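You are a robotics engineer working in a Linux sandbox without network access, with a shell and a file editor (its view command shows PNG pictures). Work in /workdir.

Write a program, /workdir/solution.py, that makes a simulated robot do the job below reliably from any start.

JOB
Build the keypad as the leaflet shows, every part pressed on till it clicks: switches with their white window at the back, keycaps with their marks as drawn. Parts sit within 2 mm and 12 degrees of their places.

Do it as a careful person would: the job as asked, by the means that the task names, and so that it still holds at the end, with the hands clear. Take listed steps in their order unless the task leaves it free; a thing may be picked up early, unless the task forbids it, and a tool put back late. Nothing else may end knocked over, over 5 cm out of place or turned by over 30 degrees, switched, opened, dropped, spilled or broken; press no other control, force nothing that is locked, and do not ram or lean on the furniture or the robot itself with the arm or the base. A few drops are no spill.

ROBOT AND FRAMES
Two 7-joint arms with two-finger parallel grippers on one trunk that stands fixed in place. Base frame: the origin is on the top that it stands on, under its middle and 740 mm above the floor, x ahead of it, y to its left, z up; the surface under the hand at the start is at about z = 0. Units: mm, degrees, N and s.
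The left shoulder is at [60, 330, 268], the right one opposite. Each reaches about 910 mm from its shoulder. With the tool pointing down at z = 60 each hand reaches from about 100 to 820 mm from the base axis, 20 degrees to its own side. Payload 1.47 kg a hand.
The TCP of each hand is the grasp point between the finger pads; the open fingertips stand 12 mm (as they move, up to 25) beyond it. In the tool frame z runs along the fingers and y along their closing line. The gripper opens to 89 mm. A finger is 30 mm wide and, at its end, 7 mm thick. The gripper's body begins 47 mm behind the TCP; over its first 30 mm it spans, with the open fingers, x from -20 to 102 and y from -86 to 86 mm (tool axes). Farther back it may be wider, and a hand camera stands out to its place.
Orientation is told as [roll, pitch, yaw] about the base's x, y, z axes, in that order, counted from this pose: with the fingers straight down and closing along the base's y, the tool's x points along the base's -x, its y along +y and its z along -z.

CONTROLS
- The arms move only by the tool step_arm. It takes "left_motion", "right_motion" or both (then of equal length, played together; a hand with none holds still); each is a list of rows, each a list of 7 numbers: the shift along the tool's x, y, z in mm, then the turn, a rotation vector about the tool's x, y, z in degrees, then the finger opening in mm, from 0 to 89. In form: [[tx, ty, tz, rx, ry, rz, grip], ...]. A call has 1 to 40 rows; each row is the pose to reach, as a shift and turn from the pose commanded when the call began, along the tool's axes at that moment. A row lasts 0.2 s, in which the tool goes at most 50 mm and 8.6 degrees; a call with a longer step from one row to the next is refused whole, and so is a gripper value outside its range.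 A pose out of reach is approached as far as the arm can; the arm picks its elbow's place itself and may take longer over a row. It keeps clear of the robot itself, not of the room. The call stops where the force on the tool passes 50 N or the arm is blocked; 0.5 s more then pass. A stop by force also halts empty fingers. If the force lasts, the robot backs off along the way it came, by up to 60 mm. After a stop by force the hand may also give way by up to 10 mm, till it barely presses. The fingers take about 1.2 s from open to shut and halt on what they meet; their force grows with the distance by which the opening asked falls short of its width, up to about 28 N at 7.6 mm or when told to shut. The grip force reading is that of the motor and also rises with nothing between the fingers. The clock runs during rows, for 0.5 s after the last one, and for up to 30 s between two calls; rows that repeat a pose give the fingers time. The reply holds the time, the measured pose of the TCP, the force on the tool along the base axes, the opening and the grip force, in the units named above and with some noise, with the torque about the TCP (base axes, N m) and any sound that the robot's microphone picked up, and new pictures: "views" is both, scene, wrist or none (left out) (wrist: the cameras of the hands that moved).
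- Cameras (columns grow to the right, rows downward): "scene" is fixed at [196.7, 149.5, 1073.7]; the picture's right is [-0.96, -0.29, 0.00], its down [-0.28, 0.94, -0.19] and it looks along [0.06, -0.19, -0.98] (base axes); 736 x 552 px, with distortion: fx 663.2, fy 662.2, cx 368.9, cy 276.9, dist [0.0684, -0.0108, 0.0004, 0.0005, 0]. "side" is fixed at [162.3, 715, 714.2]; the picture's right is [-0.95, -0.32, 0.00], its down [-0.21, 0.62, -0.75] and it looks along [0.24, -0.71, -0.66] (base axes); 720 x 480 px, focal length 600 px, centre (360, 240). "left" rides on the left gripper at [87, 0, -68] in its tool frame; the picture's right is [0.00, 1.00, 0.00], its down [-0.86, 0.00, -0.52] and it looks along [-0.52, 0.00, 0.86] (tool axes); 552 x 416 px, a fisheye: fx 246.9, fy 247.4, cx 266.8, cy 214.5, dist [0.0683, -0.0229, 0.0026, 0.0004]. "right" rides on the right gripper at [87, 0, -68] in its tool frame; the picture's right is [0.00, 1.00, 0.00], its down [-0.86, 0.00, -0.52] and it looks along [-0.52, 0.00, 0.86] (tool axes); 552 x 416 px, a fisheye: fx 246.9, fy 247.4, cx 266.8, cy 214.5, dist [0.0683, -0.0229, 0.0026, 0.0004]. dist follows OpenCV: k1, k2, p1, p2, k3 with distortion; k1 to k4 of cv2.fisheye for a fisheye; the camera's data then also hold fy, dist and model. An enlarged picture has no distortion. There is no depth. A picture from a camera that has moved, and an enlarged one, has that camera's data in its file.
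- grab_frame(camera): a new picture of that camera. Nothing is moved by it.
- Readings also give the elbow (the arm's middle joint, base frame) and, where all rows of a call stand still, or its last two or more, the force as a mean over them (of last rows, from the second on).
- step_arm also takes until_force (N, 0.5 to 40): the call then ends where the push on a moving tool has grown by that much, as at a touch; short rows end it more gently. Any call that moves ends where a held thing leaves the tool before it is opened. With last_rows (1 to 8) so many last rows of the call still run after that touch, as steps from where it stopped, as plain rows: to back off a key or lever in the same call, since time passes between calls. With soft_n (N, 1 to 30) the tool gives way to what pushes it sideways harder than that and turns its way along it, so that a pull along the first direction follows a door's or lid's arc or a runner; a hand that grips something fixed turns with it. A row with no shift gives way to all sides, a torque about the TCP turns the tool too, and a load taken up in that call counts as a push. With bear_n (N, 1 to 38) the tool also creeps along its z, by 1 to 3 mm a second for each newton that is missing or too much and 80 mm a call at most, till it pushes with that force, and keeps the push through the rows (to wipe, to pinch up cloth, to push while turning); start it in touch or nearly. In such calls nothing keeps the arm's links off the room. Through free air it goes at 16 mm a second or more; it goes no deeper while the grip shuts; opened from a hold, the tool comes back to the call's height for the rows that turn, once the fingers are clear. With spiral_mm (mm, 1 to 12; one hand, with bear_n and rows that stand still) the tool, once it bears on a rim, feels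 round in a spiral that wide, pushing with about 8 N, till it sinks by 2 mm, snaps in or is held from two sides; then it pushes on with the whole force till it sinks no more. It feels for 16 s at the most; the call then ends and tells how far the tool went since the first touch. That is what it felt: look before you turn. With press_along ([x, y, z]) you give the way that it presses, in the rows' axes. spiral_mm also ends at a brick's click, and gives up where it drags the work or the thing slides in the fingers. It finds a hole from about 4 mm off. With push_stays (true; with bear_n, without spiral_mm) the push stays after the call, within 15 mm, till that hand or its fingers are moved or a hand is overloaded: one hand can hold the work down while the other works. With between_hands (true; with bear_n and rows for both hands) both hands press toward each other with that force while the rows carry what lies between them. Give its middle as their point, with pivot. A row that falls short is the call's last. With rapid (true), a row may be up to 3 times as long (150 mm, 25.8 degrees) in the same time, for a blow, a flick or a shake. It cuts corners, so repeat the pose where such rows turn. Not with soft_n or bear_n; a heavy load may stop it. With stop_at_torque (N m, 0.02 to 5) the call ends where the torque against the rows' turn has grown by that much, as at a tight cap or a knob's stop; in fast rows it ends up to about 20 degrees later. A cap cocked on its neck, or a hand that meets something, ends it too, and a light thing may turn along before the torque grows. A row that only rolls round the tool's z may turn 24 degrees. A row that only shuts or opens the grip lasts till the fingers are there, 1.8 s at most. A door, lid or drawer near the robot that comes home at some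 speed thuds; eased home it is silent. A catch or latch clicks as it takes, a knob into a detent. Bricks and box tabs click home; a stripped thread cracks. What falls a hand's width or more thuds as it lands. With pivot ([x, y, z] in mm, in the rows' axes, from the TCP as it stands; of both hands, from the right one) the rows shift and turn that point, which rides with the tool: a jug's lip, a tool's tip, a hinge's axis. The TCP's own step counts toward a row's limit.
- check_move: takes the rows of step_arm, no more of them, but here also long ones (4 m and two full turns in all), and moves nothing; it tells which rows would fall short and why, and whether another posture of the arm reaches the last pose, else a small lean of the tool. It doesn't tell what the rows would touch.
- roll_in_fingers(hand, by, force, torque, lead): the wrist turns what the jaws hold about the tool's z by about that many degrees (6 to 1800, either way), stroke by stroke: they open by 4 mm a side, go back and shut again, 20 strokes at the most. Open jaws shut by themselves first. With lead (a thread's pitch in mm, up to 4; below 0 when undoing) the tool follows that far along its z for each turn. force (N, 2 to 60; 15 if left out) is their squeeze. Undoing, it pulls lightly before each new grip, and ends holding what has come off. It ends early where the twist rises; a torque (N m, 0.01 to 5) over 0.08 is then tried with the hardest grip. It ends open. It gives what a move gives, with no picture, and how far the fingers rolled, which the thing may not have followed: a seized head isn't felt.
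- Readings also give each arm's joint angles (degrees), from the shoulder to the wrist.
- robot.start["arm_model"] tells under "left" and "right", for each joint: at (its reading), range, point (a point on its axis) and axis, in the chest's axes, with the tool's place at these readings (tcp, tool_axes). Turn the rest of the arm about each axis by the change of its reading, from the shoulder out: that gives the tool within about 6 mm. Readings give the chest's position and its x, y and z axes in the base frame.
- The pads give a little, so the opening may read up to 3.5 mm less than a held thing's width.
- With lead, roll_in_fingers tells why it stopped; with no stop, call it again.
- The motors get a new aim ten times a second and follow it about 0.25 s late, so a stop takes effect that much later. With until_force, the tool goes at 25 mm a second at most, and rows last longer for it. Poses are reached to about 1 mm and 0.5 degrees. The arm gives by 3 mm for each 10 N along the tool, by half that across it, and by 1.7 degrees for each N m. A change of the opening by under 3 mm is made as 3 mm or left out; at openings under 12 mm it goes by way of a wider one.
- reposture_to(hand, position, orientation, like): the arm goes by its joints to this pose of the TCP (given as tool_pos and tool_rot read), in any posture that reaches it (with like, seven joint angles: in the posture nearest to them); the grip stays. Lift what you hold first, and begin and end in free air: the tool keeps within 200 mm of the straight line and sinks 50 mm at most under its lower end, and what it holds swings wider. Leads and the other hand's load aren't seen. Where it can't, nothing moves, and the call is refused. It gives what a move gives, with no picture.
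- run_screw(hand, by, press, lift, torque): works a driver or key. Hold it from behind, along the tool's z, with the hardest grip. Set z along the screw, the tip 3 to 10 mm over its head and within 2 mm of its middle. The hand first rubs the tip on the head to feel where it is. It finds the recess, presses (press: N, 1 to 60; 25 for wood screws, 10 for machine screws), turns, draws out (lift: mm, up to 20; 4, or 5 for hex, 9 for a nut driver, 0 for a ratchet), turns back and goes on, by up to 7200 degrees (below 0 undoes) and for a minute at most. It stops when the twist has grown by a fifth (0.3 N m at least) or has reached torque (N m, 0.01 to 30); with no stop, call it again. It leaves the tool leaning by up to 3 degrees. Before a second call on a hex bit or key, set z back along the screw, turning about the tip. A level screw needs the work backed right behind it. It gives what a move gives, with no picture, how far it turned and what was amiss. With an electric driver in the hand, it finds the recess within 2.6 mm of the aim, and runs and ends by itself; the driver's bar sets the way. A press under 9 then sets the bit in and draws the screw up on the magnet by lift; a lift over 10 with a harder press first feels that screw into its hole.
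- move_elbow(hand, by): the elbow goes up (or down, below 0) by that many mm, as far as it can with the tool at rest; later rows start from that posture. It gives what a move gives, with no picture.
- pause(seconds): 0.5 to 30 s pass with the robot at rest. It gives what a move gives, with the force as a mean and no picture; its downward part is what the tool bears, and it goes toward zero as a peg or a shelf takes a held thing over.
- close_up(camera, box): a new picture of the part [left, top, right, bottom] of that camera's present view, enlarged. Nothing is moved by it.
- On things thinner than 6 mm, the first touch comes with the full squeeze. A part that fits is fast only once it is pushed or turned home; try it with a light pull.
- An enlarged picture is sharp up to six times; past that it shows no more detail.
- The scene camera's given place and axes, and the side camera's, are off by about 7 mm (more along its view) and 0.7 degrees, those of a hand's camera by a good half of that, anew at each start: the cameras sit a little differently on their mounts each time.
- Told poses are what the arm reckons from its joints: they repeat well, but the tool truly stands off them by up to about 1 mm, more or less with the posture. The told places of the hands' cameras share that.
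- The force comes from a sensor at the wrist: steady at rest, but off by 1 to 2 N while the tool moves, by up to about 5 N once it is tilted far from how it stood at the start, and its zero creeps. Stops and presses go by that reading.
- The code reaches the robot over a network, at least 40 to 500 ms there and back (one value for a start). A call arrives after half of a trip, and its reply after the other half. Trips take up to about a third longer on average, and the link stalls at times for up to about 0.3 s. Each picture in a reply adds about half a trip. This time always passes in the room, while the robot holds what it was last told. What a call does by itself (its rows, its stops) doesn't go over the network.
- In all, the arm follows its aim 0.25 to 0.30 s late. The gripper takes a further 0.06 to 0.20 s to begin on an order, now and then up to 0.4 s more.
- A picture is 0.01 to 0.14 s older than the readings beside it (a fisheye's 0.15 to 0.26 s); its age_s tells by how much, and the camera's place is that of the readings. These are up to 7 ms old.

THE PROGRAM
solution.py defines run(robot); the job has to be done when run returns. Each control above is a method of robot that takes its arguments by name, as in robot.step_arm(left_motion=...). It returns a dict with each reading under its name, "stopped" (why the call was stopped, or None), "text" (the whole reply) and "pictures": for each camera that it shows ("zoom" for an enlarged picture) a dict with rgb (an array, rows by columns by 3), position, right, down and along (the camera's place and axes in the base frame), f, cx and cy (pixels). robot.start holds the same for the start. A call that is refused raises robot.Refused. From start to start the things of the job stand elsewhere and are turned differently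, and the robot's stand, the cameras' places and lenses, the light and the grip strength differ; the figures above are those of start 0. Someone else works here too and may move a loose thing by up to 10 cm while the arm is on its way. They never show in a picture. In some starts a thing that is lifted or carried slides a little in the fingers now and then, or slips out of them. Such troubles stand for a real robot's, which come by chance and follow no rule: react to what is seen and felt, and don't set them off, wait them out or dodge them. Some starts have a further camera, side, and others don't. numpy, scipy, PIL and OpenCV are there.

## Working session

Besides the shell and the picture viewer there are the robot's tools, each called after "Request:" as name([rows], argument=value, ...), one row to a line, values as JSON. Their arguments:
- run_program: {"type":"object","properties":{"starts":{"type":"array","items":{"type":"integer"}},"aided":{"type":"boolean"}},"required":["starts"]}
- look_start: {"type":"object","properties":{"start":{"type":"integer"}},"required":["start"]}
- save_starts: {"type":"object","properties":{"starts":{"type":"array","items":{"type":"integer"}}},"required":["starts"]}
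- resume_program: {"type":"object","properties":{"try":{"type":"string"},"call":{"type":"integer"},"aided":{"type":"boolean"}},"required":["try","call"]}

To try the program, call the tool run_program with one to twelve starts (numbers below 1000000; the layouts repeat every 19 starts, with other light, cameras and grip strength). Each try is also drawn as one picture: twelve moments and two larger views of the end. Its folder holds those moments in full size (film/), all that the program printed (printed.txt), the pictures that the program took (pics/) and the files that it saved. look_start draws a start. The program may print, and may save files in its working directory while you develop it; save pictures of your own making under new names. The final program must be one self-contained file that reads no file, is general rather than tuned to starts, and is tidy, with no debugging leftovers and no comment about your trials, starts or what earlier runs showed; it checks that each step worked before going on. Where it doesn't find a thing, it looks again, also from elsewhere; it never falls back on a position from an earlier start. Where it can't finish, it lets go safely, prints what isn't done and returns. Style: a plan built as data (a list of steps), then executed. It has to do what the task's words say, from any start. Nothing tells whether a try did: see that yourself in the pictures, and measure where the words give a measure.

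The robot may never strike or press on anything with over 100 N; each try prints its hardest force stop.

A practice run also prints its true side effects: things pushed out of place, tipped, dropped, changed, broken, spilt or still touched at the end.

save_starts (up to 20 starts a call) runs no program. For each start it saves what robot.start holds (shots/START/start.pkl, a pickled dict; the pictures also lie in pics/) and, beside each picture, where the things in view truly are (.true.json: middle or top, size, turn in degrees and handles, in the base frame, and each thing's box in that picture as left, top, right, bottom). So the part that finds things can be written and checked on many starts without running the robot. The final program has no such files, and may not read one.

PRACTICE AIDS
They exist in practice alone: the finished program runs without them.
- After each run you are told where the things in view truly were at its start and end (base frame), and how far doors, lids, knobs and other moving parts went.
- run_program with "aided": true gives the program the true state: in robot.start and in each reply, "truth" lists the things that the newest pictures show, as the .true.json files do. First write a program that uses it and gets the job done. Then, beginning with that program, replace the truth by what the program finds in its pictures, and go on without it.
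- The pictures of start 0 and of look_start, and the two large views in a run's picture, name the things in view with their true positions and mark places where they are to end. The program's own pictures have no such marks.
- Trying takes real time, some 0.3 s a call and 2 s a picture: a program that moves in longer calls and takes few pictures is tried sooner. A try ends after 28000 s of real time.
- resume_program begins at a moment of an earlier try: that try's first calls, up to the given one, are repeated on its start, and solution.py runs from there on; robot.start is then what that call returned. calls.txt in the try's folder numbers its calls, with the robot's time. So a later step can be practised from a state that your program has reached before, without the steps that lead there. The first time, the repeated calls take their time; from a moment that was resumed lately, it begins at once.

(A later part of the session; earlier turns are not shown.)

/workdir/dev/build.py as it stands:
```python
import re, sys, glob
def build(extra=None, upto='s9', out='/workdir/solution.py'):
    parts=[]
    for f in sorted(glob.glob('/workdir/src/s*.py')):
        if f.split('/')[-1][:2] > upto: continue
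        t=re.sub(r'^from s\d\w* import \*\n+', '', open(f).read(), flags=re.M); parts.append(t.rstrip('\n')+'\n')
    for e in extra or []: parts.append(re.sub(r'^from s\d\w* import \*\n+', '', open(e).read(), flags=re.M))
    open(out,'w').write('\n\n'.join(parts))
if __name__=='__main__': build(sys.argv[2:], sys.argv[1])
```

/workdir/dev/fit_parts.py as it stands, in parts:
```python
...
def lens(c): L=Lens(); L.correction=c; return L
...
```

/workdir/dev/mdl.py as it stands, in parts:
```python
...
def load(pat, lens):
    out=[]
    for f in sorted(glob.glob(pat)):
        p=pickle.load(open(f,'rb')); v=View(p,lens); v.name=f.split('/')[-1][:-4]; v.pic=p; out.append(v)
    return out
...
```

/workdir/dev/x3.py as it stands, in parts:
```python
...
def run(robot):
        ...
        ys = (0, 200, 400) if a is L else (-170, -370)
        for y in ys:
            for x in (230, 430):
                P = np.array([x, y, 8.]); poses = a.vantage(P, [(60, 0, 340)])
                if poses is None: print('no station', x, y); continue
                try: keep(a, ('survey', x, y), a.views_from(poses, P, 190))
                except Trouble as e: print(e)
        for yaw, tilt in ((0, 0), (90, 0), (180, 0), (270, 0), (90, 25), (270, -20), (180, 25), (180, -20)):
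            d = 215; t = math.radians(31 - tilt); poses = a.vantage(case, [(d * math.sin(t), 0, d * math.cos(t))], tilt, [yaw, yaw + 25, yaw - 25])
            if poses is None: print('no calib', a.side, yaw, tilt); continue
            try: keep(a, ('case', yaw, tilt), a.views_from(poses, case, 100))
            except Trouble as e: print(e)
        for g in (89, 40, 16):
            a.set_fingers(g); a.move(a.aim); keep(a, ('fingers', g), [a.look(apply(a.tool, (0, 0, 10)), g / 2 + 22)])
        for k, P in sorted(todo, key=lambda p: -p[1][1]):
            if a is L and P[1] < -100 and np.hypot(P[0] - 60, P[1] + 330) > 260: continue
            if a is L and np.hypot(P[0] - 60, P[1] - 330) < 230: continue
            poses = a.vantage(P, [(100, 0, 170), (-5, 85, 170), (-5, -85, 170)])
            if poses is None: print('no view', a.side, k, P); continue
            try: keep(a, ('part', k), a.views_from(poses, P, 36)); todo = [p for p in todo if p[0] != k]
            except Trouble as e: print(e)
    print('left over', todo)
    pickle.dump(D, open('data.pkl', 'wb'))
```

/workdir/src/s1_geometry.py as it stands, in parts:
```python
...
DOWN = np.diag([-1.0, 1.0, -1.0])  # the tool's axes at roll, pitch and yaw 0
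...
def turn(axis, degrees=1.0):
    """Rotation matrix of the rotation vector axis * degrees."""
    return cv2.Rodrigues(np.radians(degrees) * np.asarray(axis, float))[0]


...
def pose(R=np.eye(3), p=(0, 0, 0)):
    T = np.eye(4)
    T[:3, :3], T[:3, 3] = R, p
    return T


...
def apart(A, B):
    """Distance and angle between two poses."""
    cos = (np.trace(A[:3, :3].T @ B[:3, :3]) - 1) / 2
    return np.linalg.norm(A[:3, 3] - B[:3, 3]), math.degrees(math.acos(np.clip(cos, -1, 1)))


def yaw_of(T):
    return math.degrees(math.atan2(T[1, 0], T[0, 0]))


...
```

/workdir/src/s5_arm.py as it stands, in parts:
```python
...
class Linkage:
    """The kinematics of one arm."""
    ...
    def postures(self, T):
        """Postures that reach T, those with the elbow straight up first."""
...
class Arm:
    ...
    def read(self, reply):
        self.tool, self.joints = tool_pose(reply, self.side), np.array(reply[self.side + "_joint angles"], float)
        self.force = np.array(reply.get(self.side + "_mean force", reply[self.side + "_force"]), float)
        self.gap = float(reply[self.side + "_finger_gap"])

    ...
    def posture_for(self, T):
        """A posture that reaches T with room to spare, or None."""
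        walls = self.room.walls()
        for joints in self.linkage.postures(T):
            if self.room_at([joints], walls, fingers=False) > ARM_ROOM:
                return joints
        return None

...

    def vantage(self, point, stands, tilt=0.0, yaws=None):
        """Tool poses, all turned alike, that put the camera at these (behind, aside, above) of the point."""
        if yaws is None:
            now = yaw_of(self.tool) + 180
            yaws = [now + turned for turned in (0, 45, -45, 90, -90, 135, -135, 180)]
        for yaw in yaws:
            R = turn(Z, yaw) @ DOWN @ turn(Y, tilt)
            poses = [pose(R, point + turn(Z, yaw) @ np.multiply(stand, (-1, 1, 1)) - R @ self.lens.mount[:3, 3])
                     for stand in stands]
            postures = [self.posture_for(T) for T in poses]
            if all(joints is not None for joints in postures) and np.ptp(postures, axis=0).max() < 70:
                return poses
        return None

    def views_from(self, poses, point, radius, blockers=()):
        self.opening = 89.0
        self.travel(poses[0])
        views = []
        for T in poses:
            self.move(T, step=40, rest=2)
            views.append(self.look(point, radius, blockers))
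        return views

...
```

```bash
cd /workdir; python - <<'E'
p='src/s5_arm.py'; t=open(p).read()
a=t.index("    def vantage("); b=t.index("    def views_from(")
t=t[:a]+'''    def vantage(self, point, stands, count=1, tilt=0.0, yaws=None):
        """Tool poses, all turned alike, with the camera at so many stands (behind, aside, above) from the point.

        The stands are chosen far apart. Gives None if there are too few in reach."""
        if yaws is None:
            yaws = yaw_of(self.tool) + 180 + np.array([0, 45, -45, 90, -90, 135, -135, 180])
        best, widest = None, 40.0
        for yaw in yaws:
            R, poses, first = turn(Z, yaw) @ DOWN @ turn(Y, tilt), [], None
            for stand in stands:
                T = pose(R, point + turn(Z, yaw) @ np.multiply(stand, (-1, 1, 1)) - R @ self.lens.mount[:3, 3])
                joints = self.posture_for(T)
                first = joints if first is None else first
                if joints is not None and np.abs(joints - first)[[2, 6]].max() < 25 + 55 * (joints[2] == first[2]):
                    poses.append(T)
            for chosen in itertools.combinations(poses, count):
                width = min([apart(a, b)[0] for a, b in itertools.combinations(chosen, 2)] + [999])
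                if width > widest:
                    best, widest = list(chosen), width
            if widest > 110:
                break
        return best

'''+t[b:]
t=t.replace("if joints is not None and np.abs(joints - first)[[2, 6]].max() < 25 + 55 * (joints[2] == first[2]):","if joints is not None and joints[2] == first[2] and abs(joints[6] - first[6]) < 80:")
open(p,'w').write(t)
p='dev/x3.py'; t=open(p).read()
t=t.replace("a.vantage(case, [(d * math.sin(t), 0, d * math.cos(t))], tilt,","a.vantage(case, [(d * math.sin(t), 0, d * math.cos(t))], 1, tilt,")
t=t.replace("a.vantage(P, [(100, 0, 170), (-5, 85, 170), (-5, -85, 170)])","a.vantage(P, [(100, 0, 170), (-5, 85, 170), (-5, -85, 170), (-5, 0, 170), (100, 70, 170), (100, -70, 170), (150, 0, 170)], 3)")
t=t.replace("            if a is L and np.hypot(P[0] - 60, P[1] - 330) < 230: continue\n","")
open(p,'w').write(t)
E
cat > dev/t_reach.py <<'E'
import sys,pickle,time,json; sys.path.insert(0,'/workdir/src')
from s5_arm import *
np.set_printoptions(suppress=True,precision=0,linewidth=200)
d=pickle.load(open('/workdir/shots/0/start.pkl','rb')); L=Linkage(d,'left')
for z in (30,60,120):
  for r in (140,160,170,180,190,200,220,700,720,740,760):
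    q=[q for q in L.postures(pose(turn(Z,180)@DOWN,(60+r,330,z)))]; print(z,r,q[0] if q else None,len(q)) if z==30 or r in(160,180,740) else 0
P=[]
for lay in range(19):
    for t in json.load(open(f'/workdir/shots/{lay}/pics/000_scene.true.json'))['things']:
        x,y,_=t['centre']; a,b=np.hypot(x-60,y-330),np.hypot(x-60,y+330)
        if min(a,b)<225: P.append((round(min(a,b)),round(max(a,b)),lay,t['name'],x,y,t['tilt']))
print(sorted(P))
E
python dev/t_reach.py; python dev/build.py s5 dev/x3.py
```

```text
30 140 None 0
30 160 None 0
30 170 None 0
30 180 None 0
30 190 None 0
30 200 None 0
30 220 None 0
30 700 [ 0. 62.  0. 55. -0. 64.  0.] 3
30 720 [ 0. 71.  0. 37. -0. 72.  0.] 3
30 740 None 0
30 760 None 0
60 160 None 0
60 180 None 0
60 740 None 0
120 160 None 0
120 180 None 0
120 740 None 0
[(122, 598, 3, 'key switch', 160.0, 260.0, 0), (131, 619, 6, 'key switch', 180.0, 277.0, 0), (132, 643, 16, 'yellow keycap', 189.0, -300.0, 0), (143, 658, 15, 'green keycap', 202.0, -313.0, 37), (145, 597, 8, 'key switch', 183.0, 254.0, 148), (149, 613, 12, 'yellow keycap', 196.0, -268.0, 98), (153, 587, 16, 'key switch', 186.0, 243.0, 129), (155, 608, 3, 'yellow keycap', 199.0, -262.0, 0), (156, 568, 1, 'yellow keycap', 176.0, -226.0, 0), (160, 571, 1, 'key switch', 183.0, 228.0, 0), (164, 584, 2, 'key switch', 196.0, 238.0, 33), (167, 590, 13, 'green keycap', 202.0, -243.0, 30), (167, 623, 14, 'key switch', 217.0, 273.0, 0), (171, 541, 15, 'white keycap', 171.0, -200.0, 0), (171, 691, 5, 'key switch', 231.0, 340.0, 0), (173, 538, 3, 'key switch', 170.0, 197.0, 0), (174, 508, 5, 'green keycap', 134.0, -173.0, 0), (177, 642, 7, 'green keycap', 232.0, -289.0, 0), (177, 651, 5, 'yellow keycap', 234.0, -297.0, 0), (179, 674, 11, 'green keycap', 239.0, -320.0, 0), (181, 639, 6, 'yellow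 keycap', 235.0, -285.0, 0), (182, 564, 11, 'white keycap', 202.0, -216.0, 0), (182, 632, 9, 'key switch', 234.0, 278.0, 0), (185, 542, 2, 'key switch', 188.0, 197.0, 0), (185, 561, 11, 'key switch', 203.0, 212.0, 0), (191, 694, 13, 'yellow keycap', 251.0, -337.0, 0), (192, 725, 1, 'key switch', 248.0, 370.0, 99), (192, 735, 11, 'yellow keycap', 245.0, -381.0, 0), (193, 565, 3, 'green keycap', 214.0, -214.0, 0), (197, 714, 8, 'yellow keycap', 255.0, -357.0, 0), (197, 730, 15, 'yellow keycap', 252.0, -374.0, 0), (199, 654, 0, 'key switch', 256.0, 294.0, 99), (200, 627, 16, 'green keycap', 250.0, -267.0, 0), (200, 748, 18, 'key switch', 250.0, 393.0, 0), (202, 608, 10, 'green keycap', 245.0, -249.0, 0), (206, 571, 4, 'key switch', 231.0, 215.0, 0), (206, 611, 4, 'green keycap', 250.0, -251.0, 0), (206, 679, 9, 'yellow keycap', 266.0, -317.0, 27), (209, 572, 6, 'key switch', 235.0, 215.0, 0), (209, 613, 17, 'green keycap', 254.0, -252.0, 0), (209, 764, 4, 'yellow keycap', 254.0, -409.0, 0), (212, 506, 9, 'key switch', 187.0, 160.0, 0), (213, 616, 9, 'green keycap', 259.0, -253.0, 0), (213, 620, 8, 'green keycap', 260.0, -257.0, 0), (213, 656, 0, 'yellow keycap', 270.0, -292.0, 0), (217, 552, 1, 'green keycap', 230.0, -195.0, 0), (217, 552, 6, 'green keycap', 230.0, -195.0, 0), (220, 731, 12, 'key switch', 277.0, 368.0, 148), (221, 641, 14, 'yellow keycap', 274.0, -274.0, 0), (223, 568, 8, 'white keycap', 246.0, -207.0, 0), (225, 565, 15, 'key switch', 246.0, 204.0, 0)]
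```

```bash
cd /workdir && ls -la . src dev runs && wc -l src/*
```

```text
.:
total 76
drwxr-xr-x  8 agent agent  4096 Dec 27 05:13 .
drwxr-xr-x 22 root  root   4096 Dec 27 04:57 ..
drwxr-xr-x  2 agent agent  4096 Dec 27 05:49 dev
drwxr-xr-x  2 agent agent  4096 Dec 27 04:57 pics
drwxr-xr-x 16 agent agent  4096 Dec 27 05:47 runs
drwxr-xr-x 21 agent agent  4096 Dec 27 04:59 shots
-rw-r--r--  1 agent agent 38733 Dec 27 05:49 solution.py
drwxr-xr-x  2 agent agent  4096 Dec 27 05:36 src
drwxr-xr-x  3 agent agent  4096 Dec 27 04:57 start0

dev:
total 20412
drwxr-xr-x 2 agent agent    4096 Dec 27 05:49 .
drwxr-xr-x 8 agent agent    4096 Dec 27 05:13 ..
-rw-r--r-- 1 agent agent    2845 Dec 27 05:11 ba0.py
-rw-r--r-- 1 agent agent    5234 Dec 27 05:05 base.py
-rw-r--r-- 1 agent agent     524 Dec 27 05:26 build.py
-rw-r--r-- 1 agent agent    1119 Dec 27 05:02 cam.py
-rw-r--r-- 1 agent agent    1115 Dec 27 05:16 corr.pkl
-rw-r--r-- 1 agent agent     256 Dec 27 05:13 corrL36.npy
-rw-r--r-- 1 agent agent     278 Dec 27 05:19 dispT.pkl
-rw-r--r-- 1 agent agent    1924 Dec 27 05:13 fit_case.py
-rw-r--r-- 1 agent agent    1386 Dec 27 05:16 fit_case_model.py
-rw-r--r-- 1 agent agent    3536 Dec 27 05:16 fit_parts.py
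-rw-r--r-- 1 agent agent     882 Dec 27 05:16 fp2.py
-rw-r--r-- 1 agent agent    2128 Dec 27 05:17 fp3.py
-rw-r--r-- 1 agent agent    1088 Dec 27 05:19 fp4.py
-rw-r--r-- 1 agent agent    1992 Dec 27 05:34 fp5.py
-rw-r--r-- 1 agent agent    1194 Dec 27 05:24 grip.py
-rw-r--r-- 1 agent agent     184 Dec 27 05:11 he_left36.npy
-rw-r--r-- 1 agent agent     656 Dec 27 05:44 lk.py
-rw-r--r-- 1 agent agent    1108 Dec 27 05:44 lk2.py
-rw-r--r-- 1 agent agent    1131 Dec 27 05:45 lk3.py
-rw-r--r-- 1 agent agent 3379385 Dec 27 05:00 m0.png
-rw-r--r-- 1 agent agent 3289921 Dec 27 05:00 m1.png
-rw-r--r-- 1 agent agent 3695023 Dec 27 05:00 m2.png
-rw-r--r-- 1 agent agent 3626359 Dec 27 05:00 m3.png
-rw-r--r-- 1 agent agent 2704907 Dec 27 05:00 m4.png
-rw-r--r-- 1 agent agent    3471 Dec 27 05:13 mdl.py
-rw-r--r-- 1 agent agent     920 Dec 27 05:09 mont.py
-rw-r--r-- 1 agent agent     762 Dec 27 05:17 swT.pkl
-rw-r--r-- 1 agent agent     745 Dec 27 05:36 t_ik.py
-rw-r--r-- 1 agent agent     748 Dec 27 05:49 t_reach.py
-rw-r--r-- 1 agent agent 2837950 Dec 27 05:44 v.png
-rw-r--r-- 1 agent agent 1217975 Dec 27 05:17 v1.png
-rw-r--r-- 1 agent agent    6166 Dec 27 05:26 x1.py
-rw-r--r-- 1 agent agent    4718 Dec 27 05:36 x2.py
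-rw-r--r-- 1 agent agent    3512 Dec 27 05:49 x3.py

runs:
total 72
drwxr-xr-x 16 agent agent  4096 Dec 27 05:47 .
drwxr-xr-x  8 agent agent  4096 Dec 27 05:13 ..
drwxr-xr-x  3 agent agent  4096 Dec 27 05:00 002_start10
drwxr-xr-x  4 agent agent  4096 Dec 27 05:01 003_start17
drwxr-xr-x  4 agent agent  4096 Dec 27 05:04 004_start17
drwxr-xr-x  4 agent agent  4096 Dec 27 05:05 005_start36
drwxr-xr-x  4 agent agent  4096 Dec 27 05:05 006_start36
drwxr-xr-x  4 agent agent 12288 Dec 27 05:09 007_start36
drwxr-xr-x  4 agent agent  4096 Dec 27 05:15 008_start1
drwxr-xr-x  4 agent agent  4096 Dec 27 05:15 008_start12
drwxr-xr-x  4 agent agent  4096 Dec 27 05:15 008_start7
drwxr-xr-x  4 agent agent  4096 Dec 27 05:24 009_start36
drwxr-xr-x  4 agent agent  4096 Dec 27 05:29 010_start36
drwxr-xr-x  4 agent agent  4096 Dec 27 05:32 011_start36
drwxr-xr-x  4 agent agent  4096 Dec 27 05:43 012_start36
drwxr-xr-x  4 agent agent  4096 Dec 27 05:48 013_start37

src:
total 56
drwxr-xr-x 2 agent agent  4096 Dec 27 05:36 .
drwxr-xr-x 8 agent agent  4096 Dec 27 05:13 ..
-rw-r--r-- 1 agent agent  1846 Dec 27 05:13 s1_geometry.py
-rw-r--r-- 1 agent agent  5364 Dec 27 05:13 s2_shape.py
-rw-r--r-- 1 agent agent  4912 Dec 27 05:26 s3_models.py
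-rw-r--r-- 1 agent agent  6627 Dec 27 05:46 s4_view.py
-rw-r--r-- 1 agent agent 16584 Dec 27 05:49 s5_arm.py
   74 src/s1_geometry.py
  118 src/s2_shape.py
   97 src/s3_models.py
  139 src/s4_view.py
  326 src/s5_arm.py
  754 total
```

```bash
cd /workdir && cat src/s1_geometry.py src/s2_shape.py src/s3_models.py
```

```text
import itertools
import math

import cv2
import numpy as np
from scipy import ndimage
from scipy.spatial.transform import Rotation

# ----------------------------------------------------------------------------------------------
# Poses: 4 x 4 matrices, in mm
# ----------------------------------------------------------------------------------------------

X, Y, Z = np.eye(3)
DOWN = np.diag([-1.0, 1.0, -1.0])  # the tool's axes at roll, pitch and yaw 0


def unit(v):
    return v / (np.linalg.norm(v, axis=-1, keepdims=True) + 1e-12)


def turn(axis, degrees=1.0):
    """Rotation matrix of the rotation vector axis * degrees."""
    return cv2.Rodrigues(np.radians(degrees) * np.asarray(axis, float))[0]


def turn_of(R):
    """Rotation vector of a matrix, in degrees."""
    return Rotation.from_matrix(R).as_rotvec(degrees=True)


def pose(R=np.eye(3), p=(0, 0, 0)):
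    T = np.eye(4)
    T[:3, :3], T[:3, 3] = R, p
    return T


def flat_pose(x, y, z, yaw=0.0):
    return pose(turn(Z, yaw), (x, y, z))


def inv(T):
    return pose(T[:3, :3].T, -T[:3, :3].T @ T[:3, 3])


def apply(T, points):
    return np.asarray(points, float) @ T[:3, :3].T + T[:3, 3]


def shifted(T, by):
    return pose(T[:3, :3], T[:3, 3] + by)


def twisted(T, twist):
    """T shifted by twist[:3] and turned by twist[3:] degrees, along its own axes."""
    return T @ pose(turn(twist[3:]), twist[:3])


def twist_between(A, B):
    D = inv(A) @ B
    return np.r_[D[:3, 3], turn_of(D[:3, :3])]


def apart(A, B):
    """Distance and angle between two poses."""
    cos = (np.trace(A[:3, :3].T @ B[:3, :3]) - 1) / 2
    return np.linalg.norm(A[:3, 3] - B[:3, 3]), math.degrees(math.acos(np.clip(cos, -1, 1)))


def yaw_of(T):
    return math.degrees(math.atan2(T[1, 0], T[0, 0]))


def tilt_of(T):
    return math.degrees(math.acos(np.clip(T[2, 2], -1, 1)))
from s1_geometry import *

# ----------------------------------------------------------------------------------------------
# Shapes: convex solids and flat prints on them
# ----------------------------------------------------------------------------------------------


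def rect(w, d, z, r=0.0, at=(0, 0), steps=4):
    """Outline of a rectangle at height z, its corners rounded by r."""
    points = []
    for k, (sx, sy) in enumerate([(1, 1), (-1, 1), (-1, -1), (1, -1)]):
        for a in np.radians(90 * k + np.linspace(0, 90, steps if r else 1)):
            points.append([at[0] + sx * (w / 2 - r) + r * math.cos(a),
                           at[1] + sy * (d / 2 - r) + r * math.sin(a), z])
    return np.array(points)


def circle(r, z, at=(0, 0), n=16, phase=0.0):
    a = np.radians(phase + np.arange(n) * 360 / n)
    return np.c_[at[0] + r * np.cos(a), at[1] + r * np.sin(a), np.full(n, z)]


def outline(z, *points):
    return np.c_[np.array(points, float), np.full(len(points), z)]


def face_normal(polygon):
    centred = polygon - polygon.mean(0)
    return unit(np.cross(centred, np.roll(centred, -1, 0)).sum(0))


class Solid:
    """A convex body through a stack of outlines, from the bottom up."""

    def __init__(self, colour, *rings):
        self.colour, self.rings = colour, np.array(rings)
        n = self.rings.shape[1]
        self.faces = [np.array([low[i], low[(i + 1) % n], high[(i + 1) % n], high[i]])
                      for low, high in zip(rings, rings[1:]) for i in range(n)]
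        self.faces += [rings[0][::-1], rings[-1]]
        self.normals = np.array([face_normal(f) for f in self.faces])
        self.offsets = np.array([f[0] @ m for f, m in zip(self.faces, self.normals)])
        self.corners = self.rings.reshape(-1, 3)

    def edges(self):
        """Each edge's ends and the normals of the two faces that meet there."""
        k, n = self.rings.shape[:2]
        side = self.normals[:-2].reshape(k - 1, n, 3)
        for j, i in itertools.product(range(k), range(n)):
            below = side[j - 1, i] if j else self.normals[-2]
            above = side[j, i] if j < k - 1 else self.normals[-1]
            yield self.rings[j, i], self.rings[j, (i + 1) % n], below, above
            if j < k - 1:
                yield self.rings[j, i], self.rings[j + 1, i], side[j, i - 1], side[j, i]

    def hides(self, points, rays, skin=0.06):
        """Which of the rays from these points pass through the body."""
        room = self.offsets - skin - points @ self.normals.T
        rate = rays @ self.normals.T
        rate[np.abs(rate) < 1e-9] = 1e-9
        t = room / rate
        enter = np.where(rate < 0, t, 0.0).max(1)
        return np.where(rate > 0, t, np.inf).min(1) > np.maximum(enter, 0.0)


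def block(colour, w, d, z0, z1, r=0.0, at=(0, 0)):
    return Solid(colour, rect(w, d, z0, r, at), rect(w, d, z1, r, at))


class Print:
    """A flat patch on a face; sign is +1 where it is lighter than the face and -1 where darker."""

    def __init__(self, colour, polygon, sign=0):
        self.colour, self.polygon, self.sign = colour, polygon, sign
        self.normal = face_normal(polygon)

    def edges(self):
        for a, b in zip(self.polygon, np.roll(self.polygon, -1, 0)):
            yield a, b, self.normal, self.normal


class Shape:
    """A thing's looks, sampled along its edges. Details are small solids that hide nothing."""

    def __init__(self, solids, prints=(), details=(), spacing=0.8):
        self.solids, self.prints, self.details = list(solids), list(prints), list(details)
        self.corners = np.vstack([s.corners for s in self.solids + self.details])
        self.centre = (self.corners.min(0) + self.corners.max(0)) / 2
        self.radius = np.linalg.norm(self.corners - self.centre, axis=1).max()
        rows = []
        for item in self.solids + self.details + self.prints:
            printed = isinstance(item, Print)
            for a, b, n1, n2 in item.edges():
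                length = np.linalg.norm(b - a)
                count = max(1, round(length / spacing))
                crease = printed or n1 @ n2 < 0.8
                for t in (np.arange(count) + 0.5) / count:
                    rows.append(np.r_[a + t * (b - a), (b - a) / length, n1, n2, length / count,
                                      crease, item.sign if printed else 0])
        rows = np.array(rows)
        self.points, self.along, self.normal1, self.normal2 = np.hsplit(rows[:, :12], 4)
        self.length, self.crease, self.sign = rows[:, 12], rows[:, 13] > 0, rows[:, 14]

    def hides(self, points, eye):
        """Which points are hidden from the eye, all in the shape's own frame."""
        hidden = np.zeros(len(points), bool)
        rays = unit(eye - points)
        for solid in self.solids:
            hidden |= solid.hides(points, rays)
        return hidden

    def edges_seen_from(self, eye):
        """Indices of the edge samples that show from there: outlines and sharp creases."""
        rays = unit(eye - self.points)
        front1, front2 = (rays * self.normal1).sum(1), (rays * self.normal2).sum(1)
        showing = ((front1 > 0) != (front2 > 0)) | (self.crease & (np.minimum(front1, front2) > 0.15))
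        index = np.flatnonzero(showing & (np.abs((rays * self.along).sum(1)) < 0.95))
        return index[~self.hides(self.points[index], eye)]
from s2_shape import *

# ----------------------------------------------------------------------------------------------
# The kit. Each part's frame is level with the case's once it is fitted: x right, y back, z up.
# ----------------------------------------------------------------------------------------------

MAT_TOP = 8.0
PLATE_TOP = MAT_TOP + 22.0
KEY_PLACES = [(-32 + 19.05 * column, y) for y in (2.0, -40.9) for column in (-1, 0, 1)]
SHAFT_PLACES = [(24.0, -34.0), (54.0, -34.0)]


def case_shape():
    solids = [block("steel", 149.3, 127.2, -20.1, 0, 5.9)]
    prints = [Print("black", rect(14.5, 14.5, 0, at=at), -1) for at in KEY_PLACES]
    prints += [Print("black", circle(2.4, 0.35, (68 * a, 57 * b), 12), -1) for a in (-1, 1) for b in (-1, 1)]
    for length, at in (33.0, (40, 22.38)), (33.0, (40, 37.62)), (12.7, (-32, 49)):
        solids.append(block("black", length, 4.75, 0, 8.65, at=at))
    for at in (-49, 39), (-15, 39):
        solids.append(Solid("white", circle(2, 0, at, 10), circle(2, 11.2, at, 10)))
    for at in SHAFT_PLACES:
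        solids.append(Solid("steel", circle(3.03, 0, at), circle(3.03, 12.1, at), circle(2.17, 13.1, at)))
        solids.append(Solid("steel", circle(6, 0, at, 6, 30), circle(6, 2.3, at, 6, 30)))
    return Shape(solids, prints, spacing=1.5)


def switch_shape():
    solids = [Solid("pale", rect(11.6, 11.6, -5, 0.85), rect(13.6, 13.6, -3.5, 0.85), rect(13.6, 13.6, 0, 0.85)),
              block("black", 15.6, 15.6, 0, 1, 0.9),
              Solid("black", rect(14.64, 14.64, 1, 0.95), rect(13.8, 13.8, 6, 0.95), rect(12.8, 12.8, 6.6, 0.65)),
              Solid("pale", circle(1.22, -8, n=12), circle(1.94, -7, n=12), circle(1.94, -5, n=12)),
              block("red", 4.05, 1.28, 6.6, 10.3), block("red", 1.28, 4.05, 6.6, 10.3)]
    prints = [Print("red", rect(6.9, 5.1, 6.8)), Print("white", rect(8.1, 2.5, 6.7, at=(0, 4.8)), 1)]
    pins = [block("gold", 1.27, 0.48, -8, -5, at=at) for at in ((3.8, -2.5), (-2.5, -5))]
    return Shape(solids, prints, pins)


def controller_shape():
    chip = circle(5, 1.6, (-3, 0), 4)
    solids = [block("purple", 32.8, 17.8, 0, 1.6), block("steel", 6.8, 8.6, 1.6, 4.5, 1, (14, 0)),
              Solid("black", chip, chip + Z), block("steel", 3.1, 5, 1.6, 2.55, at=(-12, 0))]
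    solids += [block("black", 30.4, 2.52, -2.3, 0, at=(0, y)) for y in (-7.62, 7.62)]
    pins = [block("gold", 0.7, 0.7, -8, -2.3, at=((k - 5.5) * 2.54, y)) for y in (-7.62, 7.62) for k in range(12)]
    return Shape(solids, details=pins)


def display_shape():
    solids = [block("blue", 39.9, 15.9, 0, 1.6), block("black", 33.85, 10.8, 1.6, 5, at=(0, -2.5)),
              block("black", 10.1, 2.5, -2.35, 0, at=(0, 5.05))]
    pins = [block("gold", 0.72, 0.72, -8, -2.35, at=((k - 1.5) * 2.54, 5.05)) for k in range(4)]
    return Shape(solids, details=pins)


def knob_shape():
    return Shape([Solid("gold", *[circle(r, z, n=24) for r, z in ((10, 0), (10, 14.9), (9, 16))])])


def cap_shape(colour, ink, marks):
    body = Solid(colour, rect(18.1, 18.1, 0, 0.9), rect(15.9, 15.9, 9.6, 1.8), rect(14.8, 14.8, 10, 2))
    return Shape([body], [Print(ink, mark, 1 if ink == "white" else -1) for mark in marks])


def power_mark():
    arc = np.radians(np.linspace(127, 413, 15))
    ring = [(r * math.cos(a), r * math.sin(a) - 0.3) for r, way in ((4.55, arc), (3.2, arc[::-1])) for a in way]
    return [outline(10, *ring), rect(1.4, 5.1, 10, at=(0, 2.45))]


CASE = case_shape()
SHAPES = {
    "switch": switch_shape(),
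    "controller": controller_shape(),
    "display": display_shape(),
    "knob": knob_shape(),
    "red cap": cap_shape("red", "white", power_mark()),
    "white cap": cap_shape("white", "black", [outline(10, (0, 3.65), (-4.3, -3.4), (4.3, -3.4))]),
    "blue cap": cap_shape("blue", "white", [rect(7.8, 1.7, 10, at=(0, y)) for y in (-2.83, 0, 2.83)]),
    "yellow cap": cap_shape("yellow", "black", [outline(
        10, (-4.85, 0), (-0.25, -4.1), (-0.25, -1.5), (4.55, -1.5), (4.55, 1.5), (-0.25, 1.5), (-0.25, 4.1))]),
    "grey cap": cap_shape("grey", "white", [outline(10, (0, -3.65), (4.3, 3.4), (-4.3, 3.4))]),
    "green cap": cap_shape("green", "white", [outline(
        10, (-4.7, -0.8), (-1.5, -4), (-0.5, -4), (5, 2.9), (3.75, 3.9), (-1, -2.1), (-3.6, 0.35))]),
}


def fingertip(opening):
    """How far the fingertips stand beyond the TCP."""
    return float(np.interp(opening, [0, 12, 20, 30, 40, 60, 89], [24.5, 25.3, 25.4, 25.2, 24.2, 21.4, 12.4]))


def finger_solids(opening):
    """The fingers and the gripper's front, in the tool frame."""
    tip, solids = fingertip(opening), [block("white", 50, 108, -100, -46)]
    for side in -1, 1:
        for width, thick, z0, z1 in (32, 7, tip - 42, tip), (25, 13.5, tip - 42, tip - 8), (34, 45, -50, tip - 40):
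            solids.append(block("black", width, thick, z0, z1, at=(0, side * (opening + thick) / 2)))
    return solids
```

```bash
cd /workdir && cat src/s4_view.py
```

```text
from s2_shape import *

# ----------------------------------------------------------------------------------------------
# Pictures, and fitting a shape's edges to them
# ----------------------------------------------------------------------------------------------


class View:
    """An enlarged picture of a hand's camera. The lens tells where that camera sits on the tool."""

    def __init__(self, picture, tool, lens, blockers=()):
        self.rgb, self.f = picture["rgb"], picture["f"]
        self.middle = np.array([picture["cx"], picture["cy"]]) - 0.5
        self.tool, self.lens = tool, lens
        self.blockers = list(blockers)  # (shape, pose) of what may stand in the way
        self.floor = 0.12 * np.percentile(self.rgb[::4, ::4], 90) + 4
        self.blurred = {}

    @property
    def camera(self):
        return self.tool @ self.lens.mount

    def pixels(self, points):
        q = apply(inv(self.camera), points)
        return q[..., :2] / np.maximum(q[..., 2:], 1.0) * self.f + self.middle

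    def rays(self, pixels):
        flat = (np.asarray(pixels, float) - self.middle) / self.f
        return np.concatenate([flat, np.ones_like(flat[..., :1])], -1) @ self.camera[:3, :3].T

    def on_level(self, pixels, z):
        """Where the rays through these pixels meet the level z."""
        rays, eye = self.rays(pixels), self.camera[:3, 3]
        return eye + rays * ((z - eye[2]) / np.minimum(rays[..., 2:], -1e-3))

    def inside(self, pixels, margin=0):
        size = np.array(self.rgb.shape[1::-1]) - 1
        return ((pixels >= margin) & (pixels <= size - margin)).all(-1)

    def clear(self, points):
        """Which of these points no blocker hides."""
        free = np.ones(len(points), bool)
        for shape, T in self.blockers:
            back = inv(T)
            free &= ~shape.hides(apply(back, points), apply(back, self.camera[:3, 3]))
        return free

    def smoothed(self, blur):
        """The picture blurred by about that many pixels."""
        blur = round(max(1.0, blur) * 2) / 2
        if blur not in self.blurred:
            self.blurred[blur] = cv2.GaussianBlur(self.rgb.astype(np.float32), (0, 0), blur)
        return self.blurred[blur], blur


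def sample(image, pixels):
    pixels = pixels.astype(np.float32)
    return cv2.remap(image, pixels[..., 0], pixels[..., 1], cv2.INTER_LINEAR, borderMode=cv2.BORDER_REPLICATE)


def edges_showing(view, shape, T):
    index = shape.edges_seen_from(apply(inv(T), view.camera[:3, 3]))
    index = index[view.inside(view.pixels(apply(T, shape.points[index])), 6)]
    return index[view.clear(apply(T, shape.points[index]))]


def match_edges(view, shape, T, index, reach):
    """Looks for an edge of the picture within about reach mm of each edge sample.

    Gives, in the camera's frame, the normal of the plane through each edge found, its strength
    from 0 to 1 and how far off the sample it lies (mm)."""
    if not len(index):
        return np.zeros((0, 3)), np.zeros(0), np.zeros(0)
    local = inv(view.camera) @ T
    q, along = apply(local, shape.points[index]), shape.along[index] @ local[:3, :3].T
    flat = q[:, :2] / q[:, 2:]
    tangent = unit(along[:, :2] - flat * along[:, 2:])
    normal = np.c_[tangent[:, 1], -tangent[:, 0]]
    scale = view.f / np.median(q[:, 2])
    image, blur = view.smoothed(max(0.12, reach / 5) * scale)
    step = 0.7 * blur
    count = math.ceil(max(2.2 * reach * scale / step, 2)) + 2
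    offsets = np.arange(-count, count + 1) * step
    line = (flat * view.f + view.middle)[:, None] + offsets[:, None] * normal[:, None]
    aside = 1.5 * blur * tangent[:, None]
    profile = (sample(image, line - aside) + sample(image, line) + sample(image, line + aside)) / 3
    change = profile[:, 2:] - profile[:, :-2]
    slope = np.sqrt((change ** 2).mean(2))
    slope[change.sum(2) * shape.sign[index, None] < 0] = 0
    left, mid, right = slope[:, :-2], slope[:, 1:-1], slope[:, 2:]
    contrast = mid / (profile[:, 2:-2].mean(2) + view.floor)
    strength = np.where((mid >= left) & (mid > right), contrast ** 2 / (contrast ** 2 + 0.035 ** 2), 0)
    offsets = offsets[2:-2]
    best = (strength * contrast ** 0.3 * np.exp(-0.5 * (offsets / (reach * scale)) ** 2)).argmax(1)
    pick = np.arange(len(index)), best
    bend = np.minimum(left[pick] - 2 * mid[pick] + right[pick], -1e-9)
    found = offsets[best] + step * np.clip(0.5 * (left[pick] - right[pick]) / bend, -0.5, 0.5)
    planes = unit(np.c_[normal, -(flat * normal).sum(1) - found / view.f])
    return planes, strength[pick], (planes * q).sum(1)


def edge_equations(view, shape, T, index, reach):
    """Weighted misfits of the edges, and how they change with a twist of the thing and of the camera."""
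    planes, strength, off = match_edges(view, shape, T, index, reach)
    weight = np.sqrt(strength * shape.length[index]) / (1 + (off / (0.8 * reach)) ** 2)
    local = inv(view.camera) @ T
    points, own = shape.points[index], planes @ local[:3, :3]
    by_thing = np.c_[own, np.radians(np.cross(points, own))]
    by_camera = -np.c_[planes, np.radians(np.cross(apply(local, points), planes))]
    return weight * off, weight[:, None] * by_thing, weight[:, None] * by_camera


def fit_pose(views, shape, T, reaches=(1.2, 0.9, 0.6, 0.4, 0.3, 0.2, 0.2), prior=None, spread=None):
    """Moves the shape until its edges lie on those of the views.

    With a prior, each of the six coordinates is also drawn toward it, as firmly as spread says."""
    for k, reach in enumerate(reaches):
        if k % 3 == 0:
            showing = [edges_showing(view, shape, T) for view in views]
        normal, pull = np.diag([0.5, 0.5, 0.5, 0.01, 0.01, 0.01]), np.zeros(6)
        for view, index in zip(views, showing):
            off, by_thing, _ = edge_equations(view, shape, T, index, reach)
            normal, pull = normal + by_thing.T @ by_thing, pull - by_thing.T @ off
        if prior is not None:
            firmness = (0.4 / np.asarray(spread, float)) ** 2
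            normal, pull = normal + np.diag(firmness), pull + firmness * twist_between(T, prior)
        T = twisted(T, np.linalg.solve(normal, pull))
    return T


def edge_support(views, shape, T, reach=0.3):
    """The share of the shape's visible edge length that the views bear out."""
    found = expected = 0.0
    for view in views:
        index = edges_showing(view, shape, T)
        _, strength, off = match_edges(view, shape, T, index, reach)
        found += (shape.length[index] * strength * np.exp(-0.5 * (off / reach) ** 2)).sum()
        expected += shape.length[index].sum()
    return found / (expected + 10)
```

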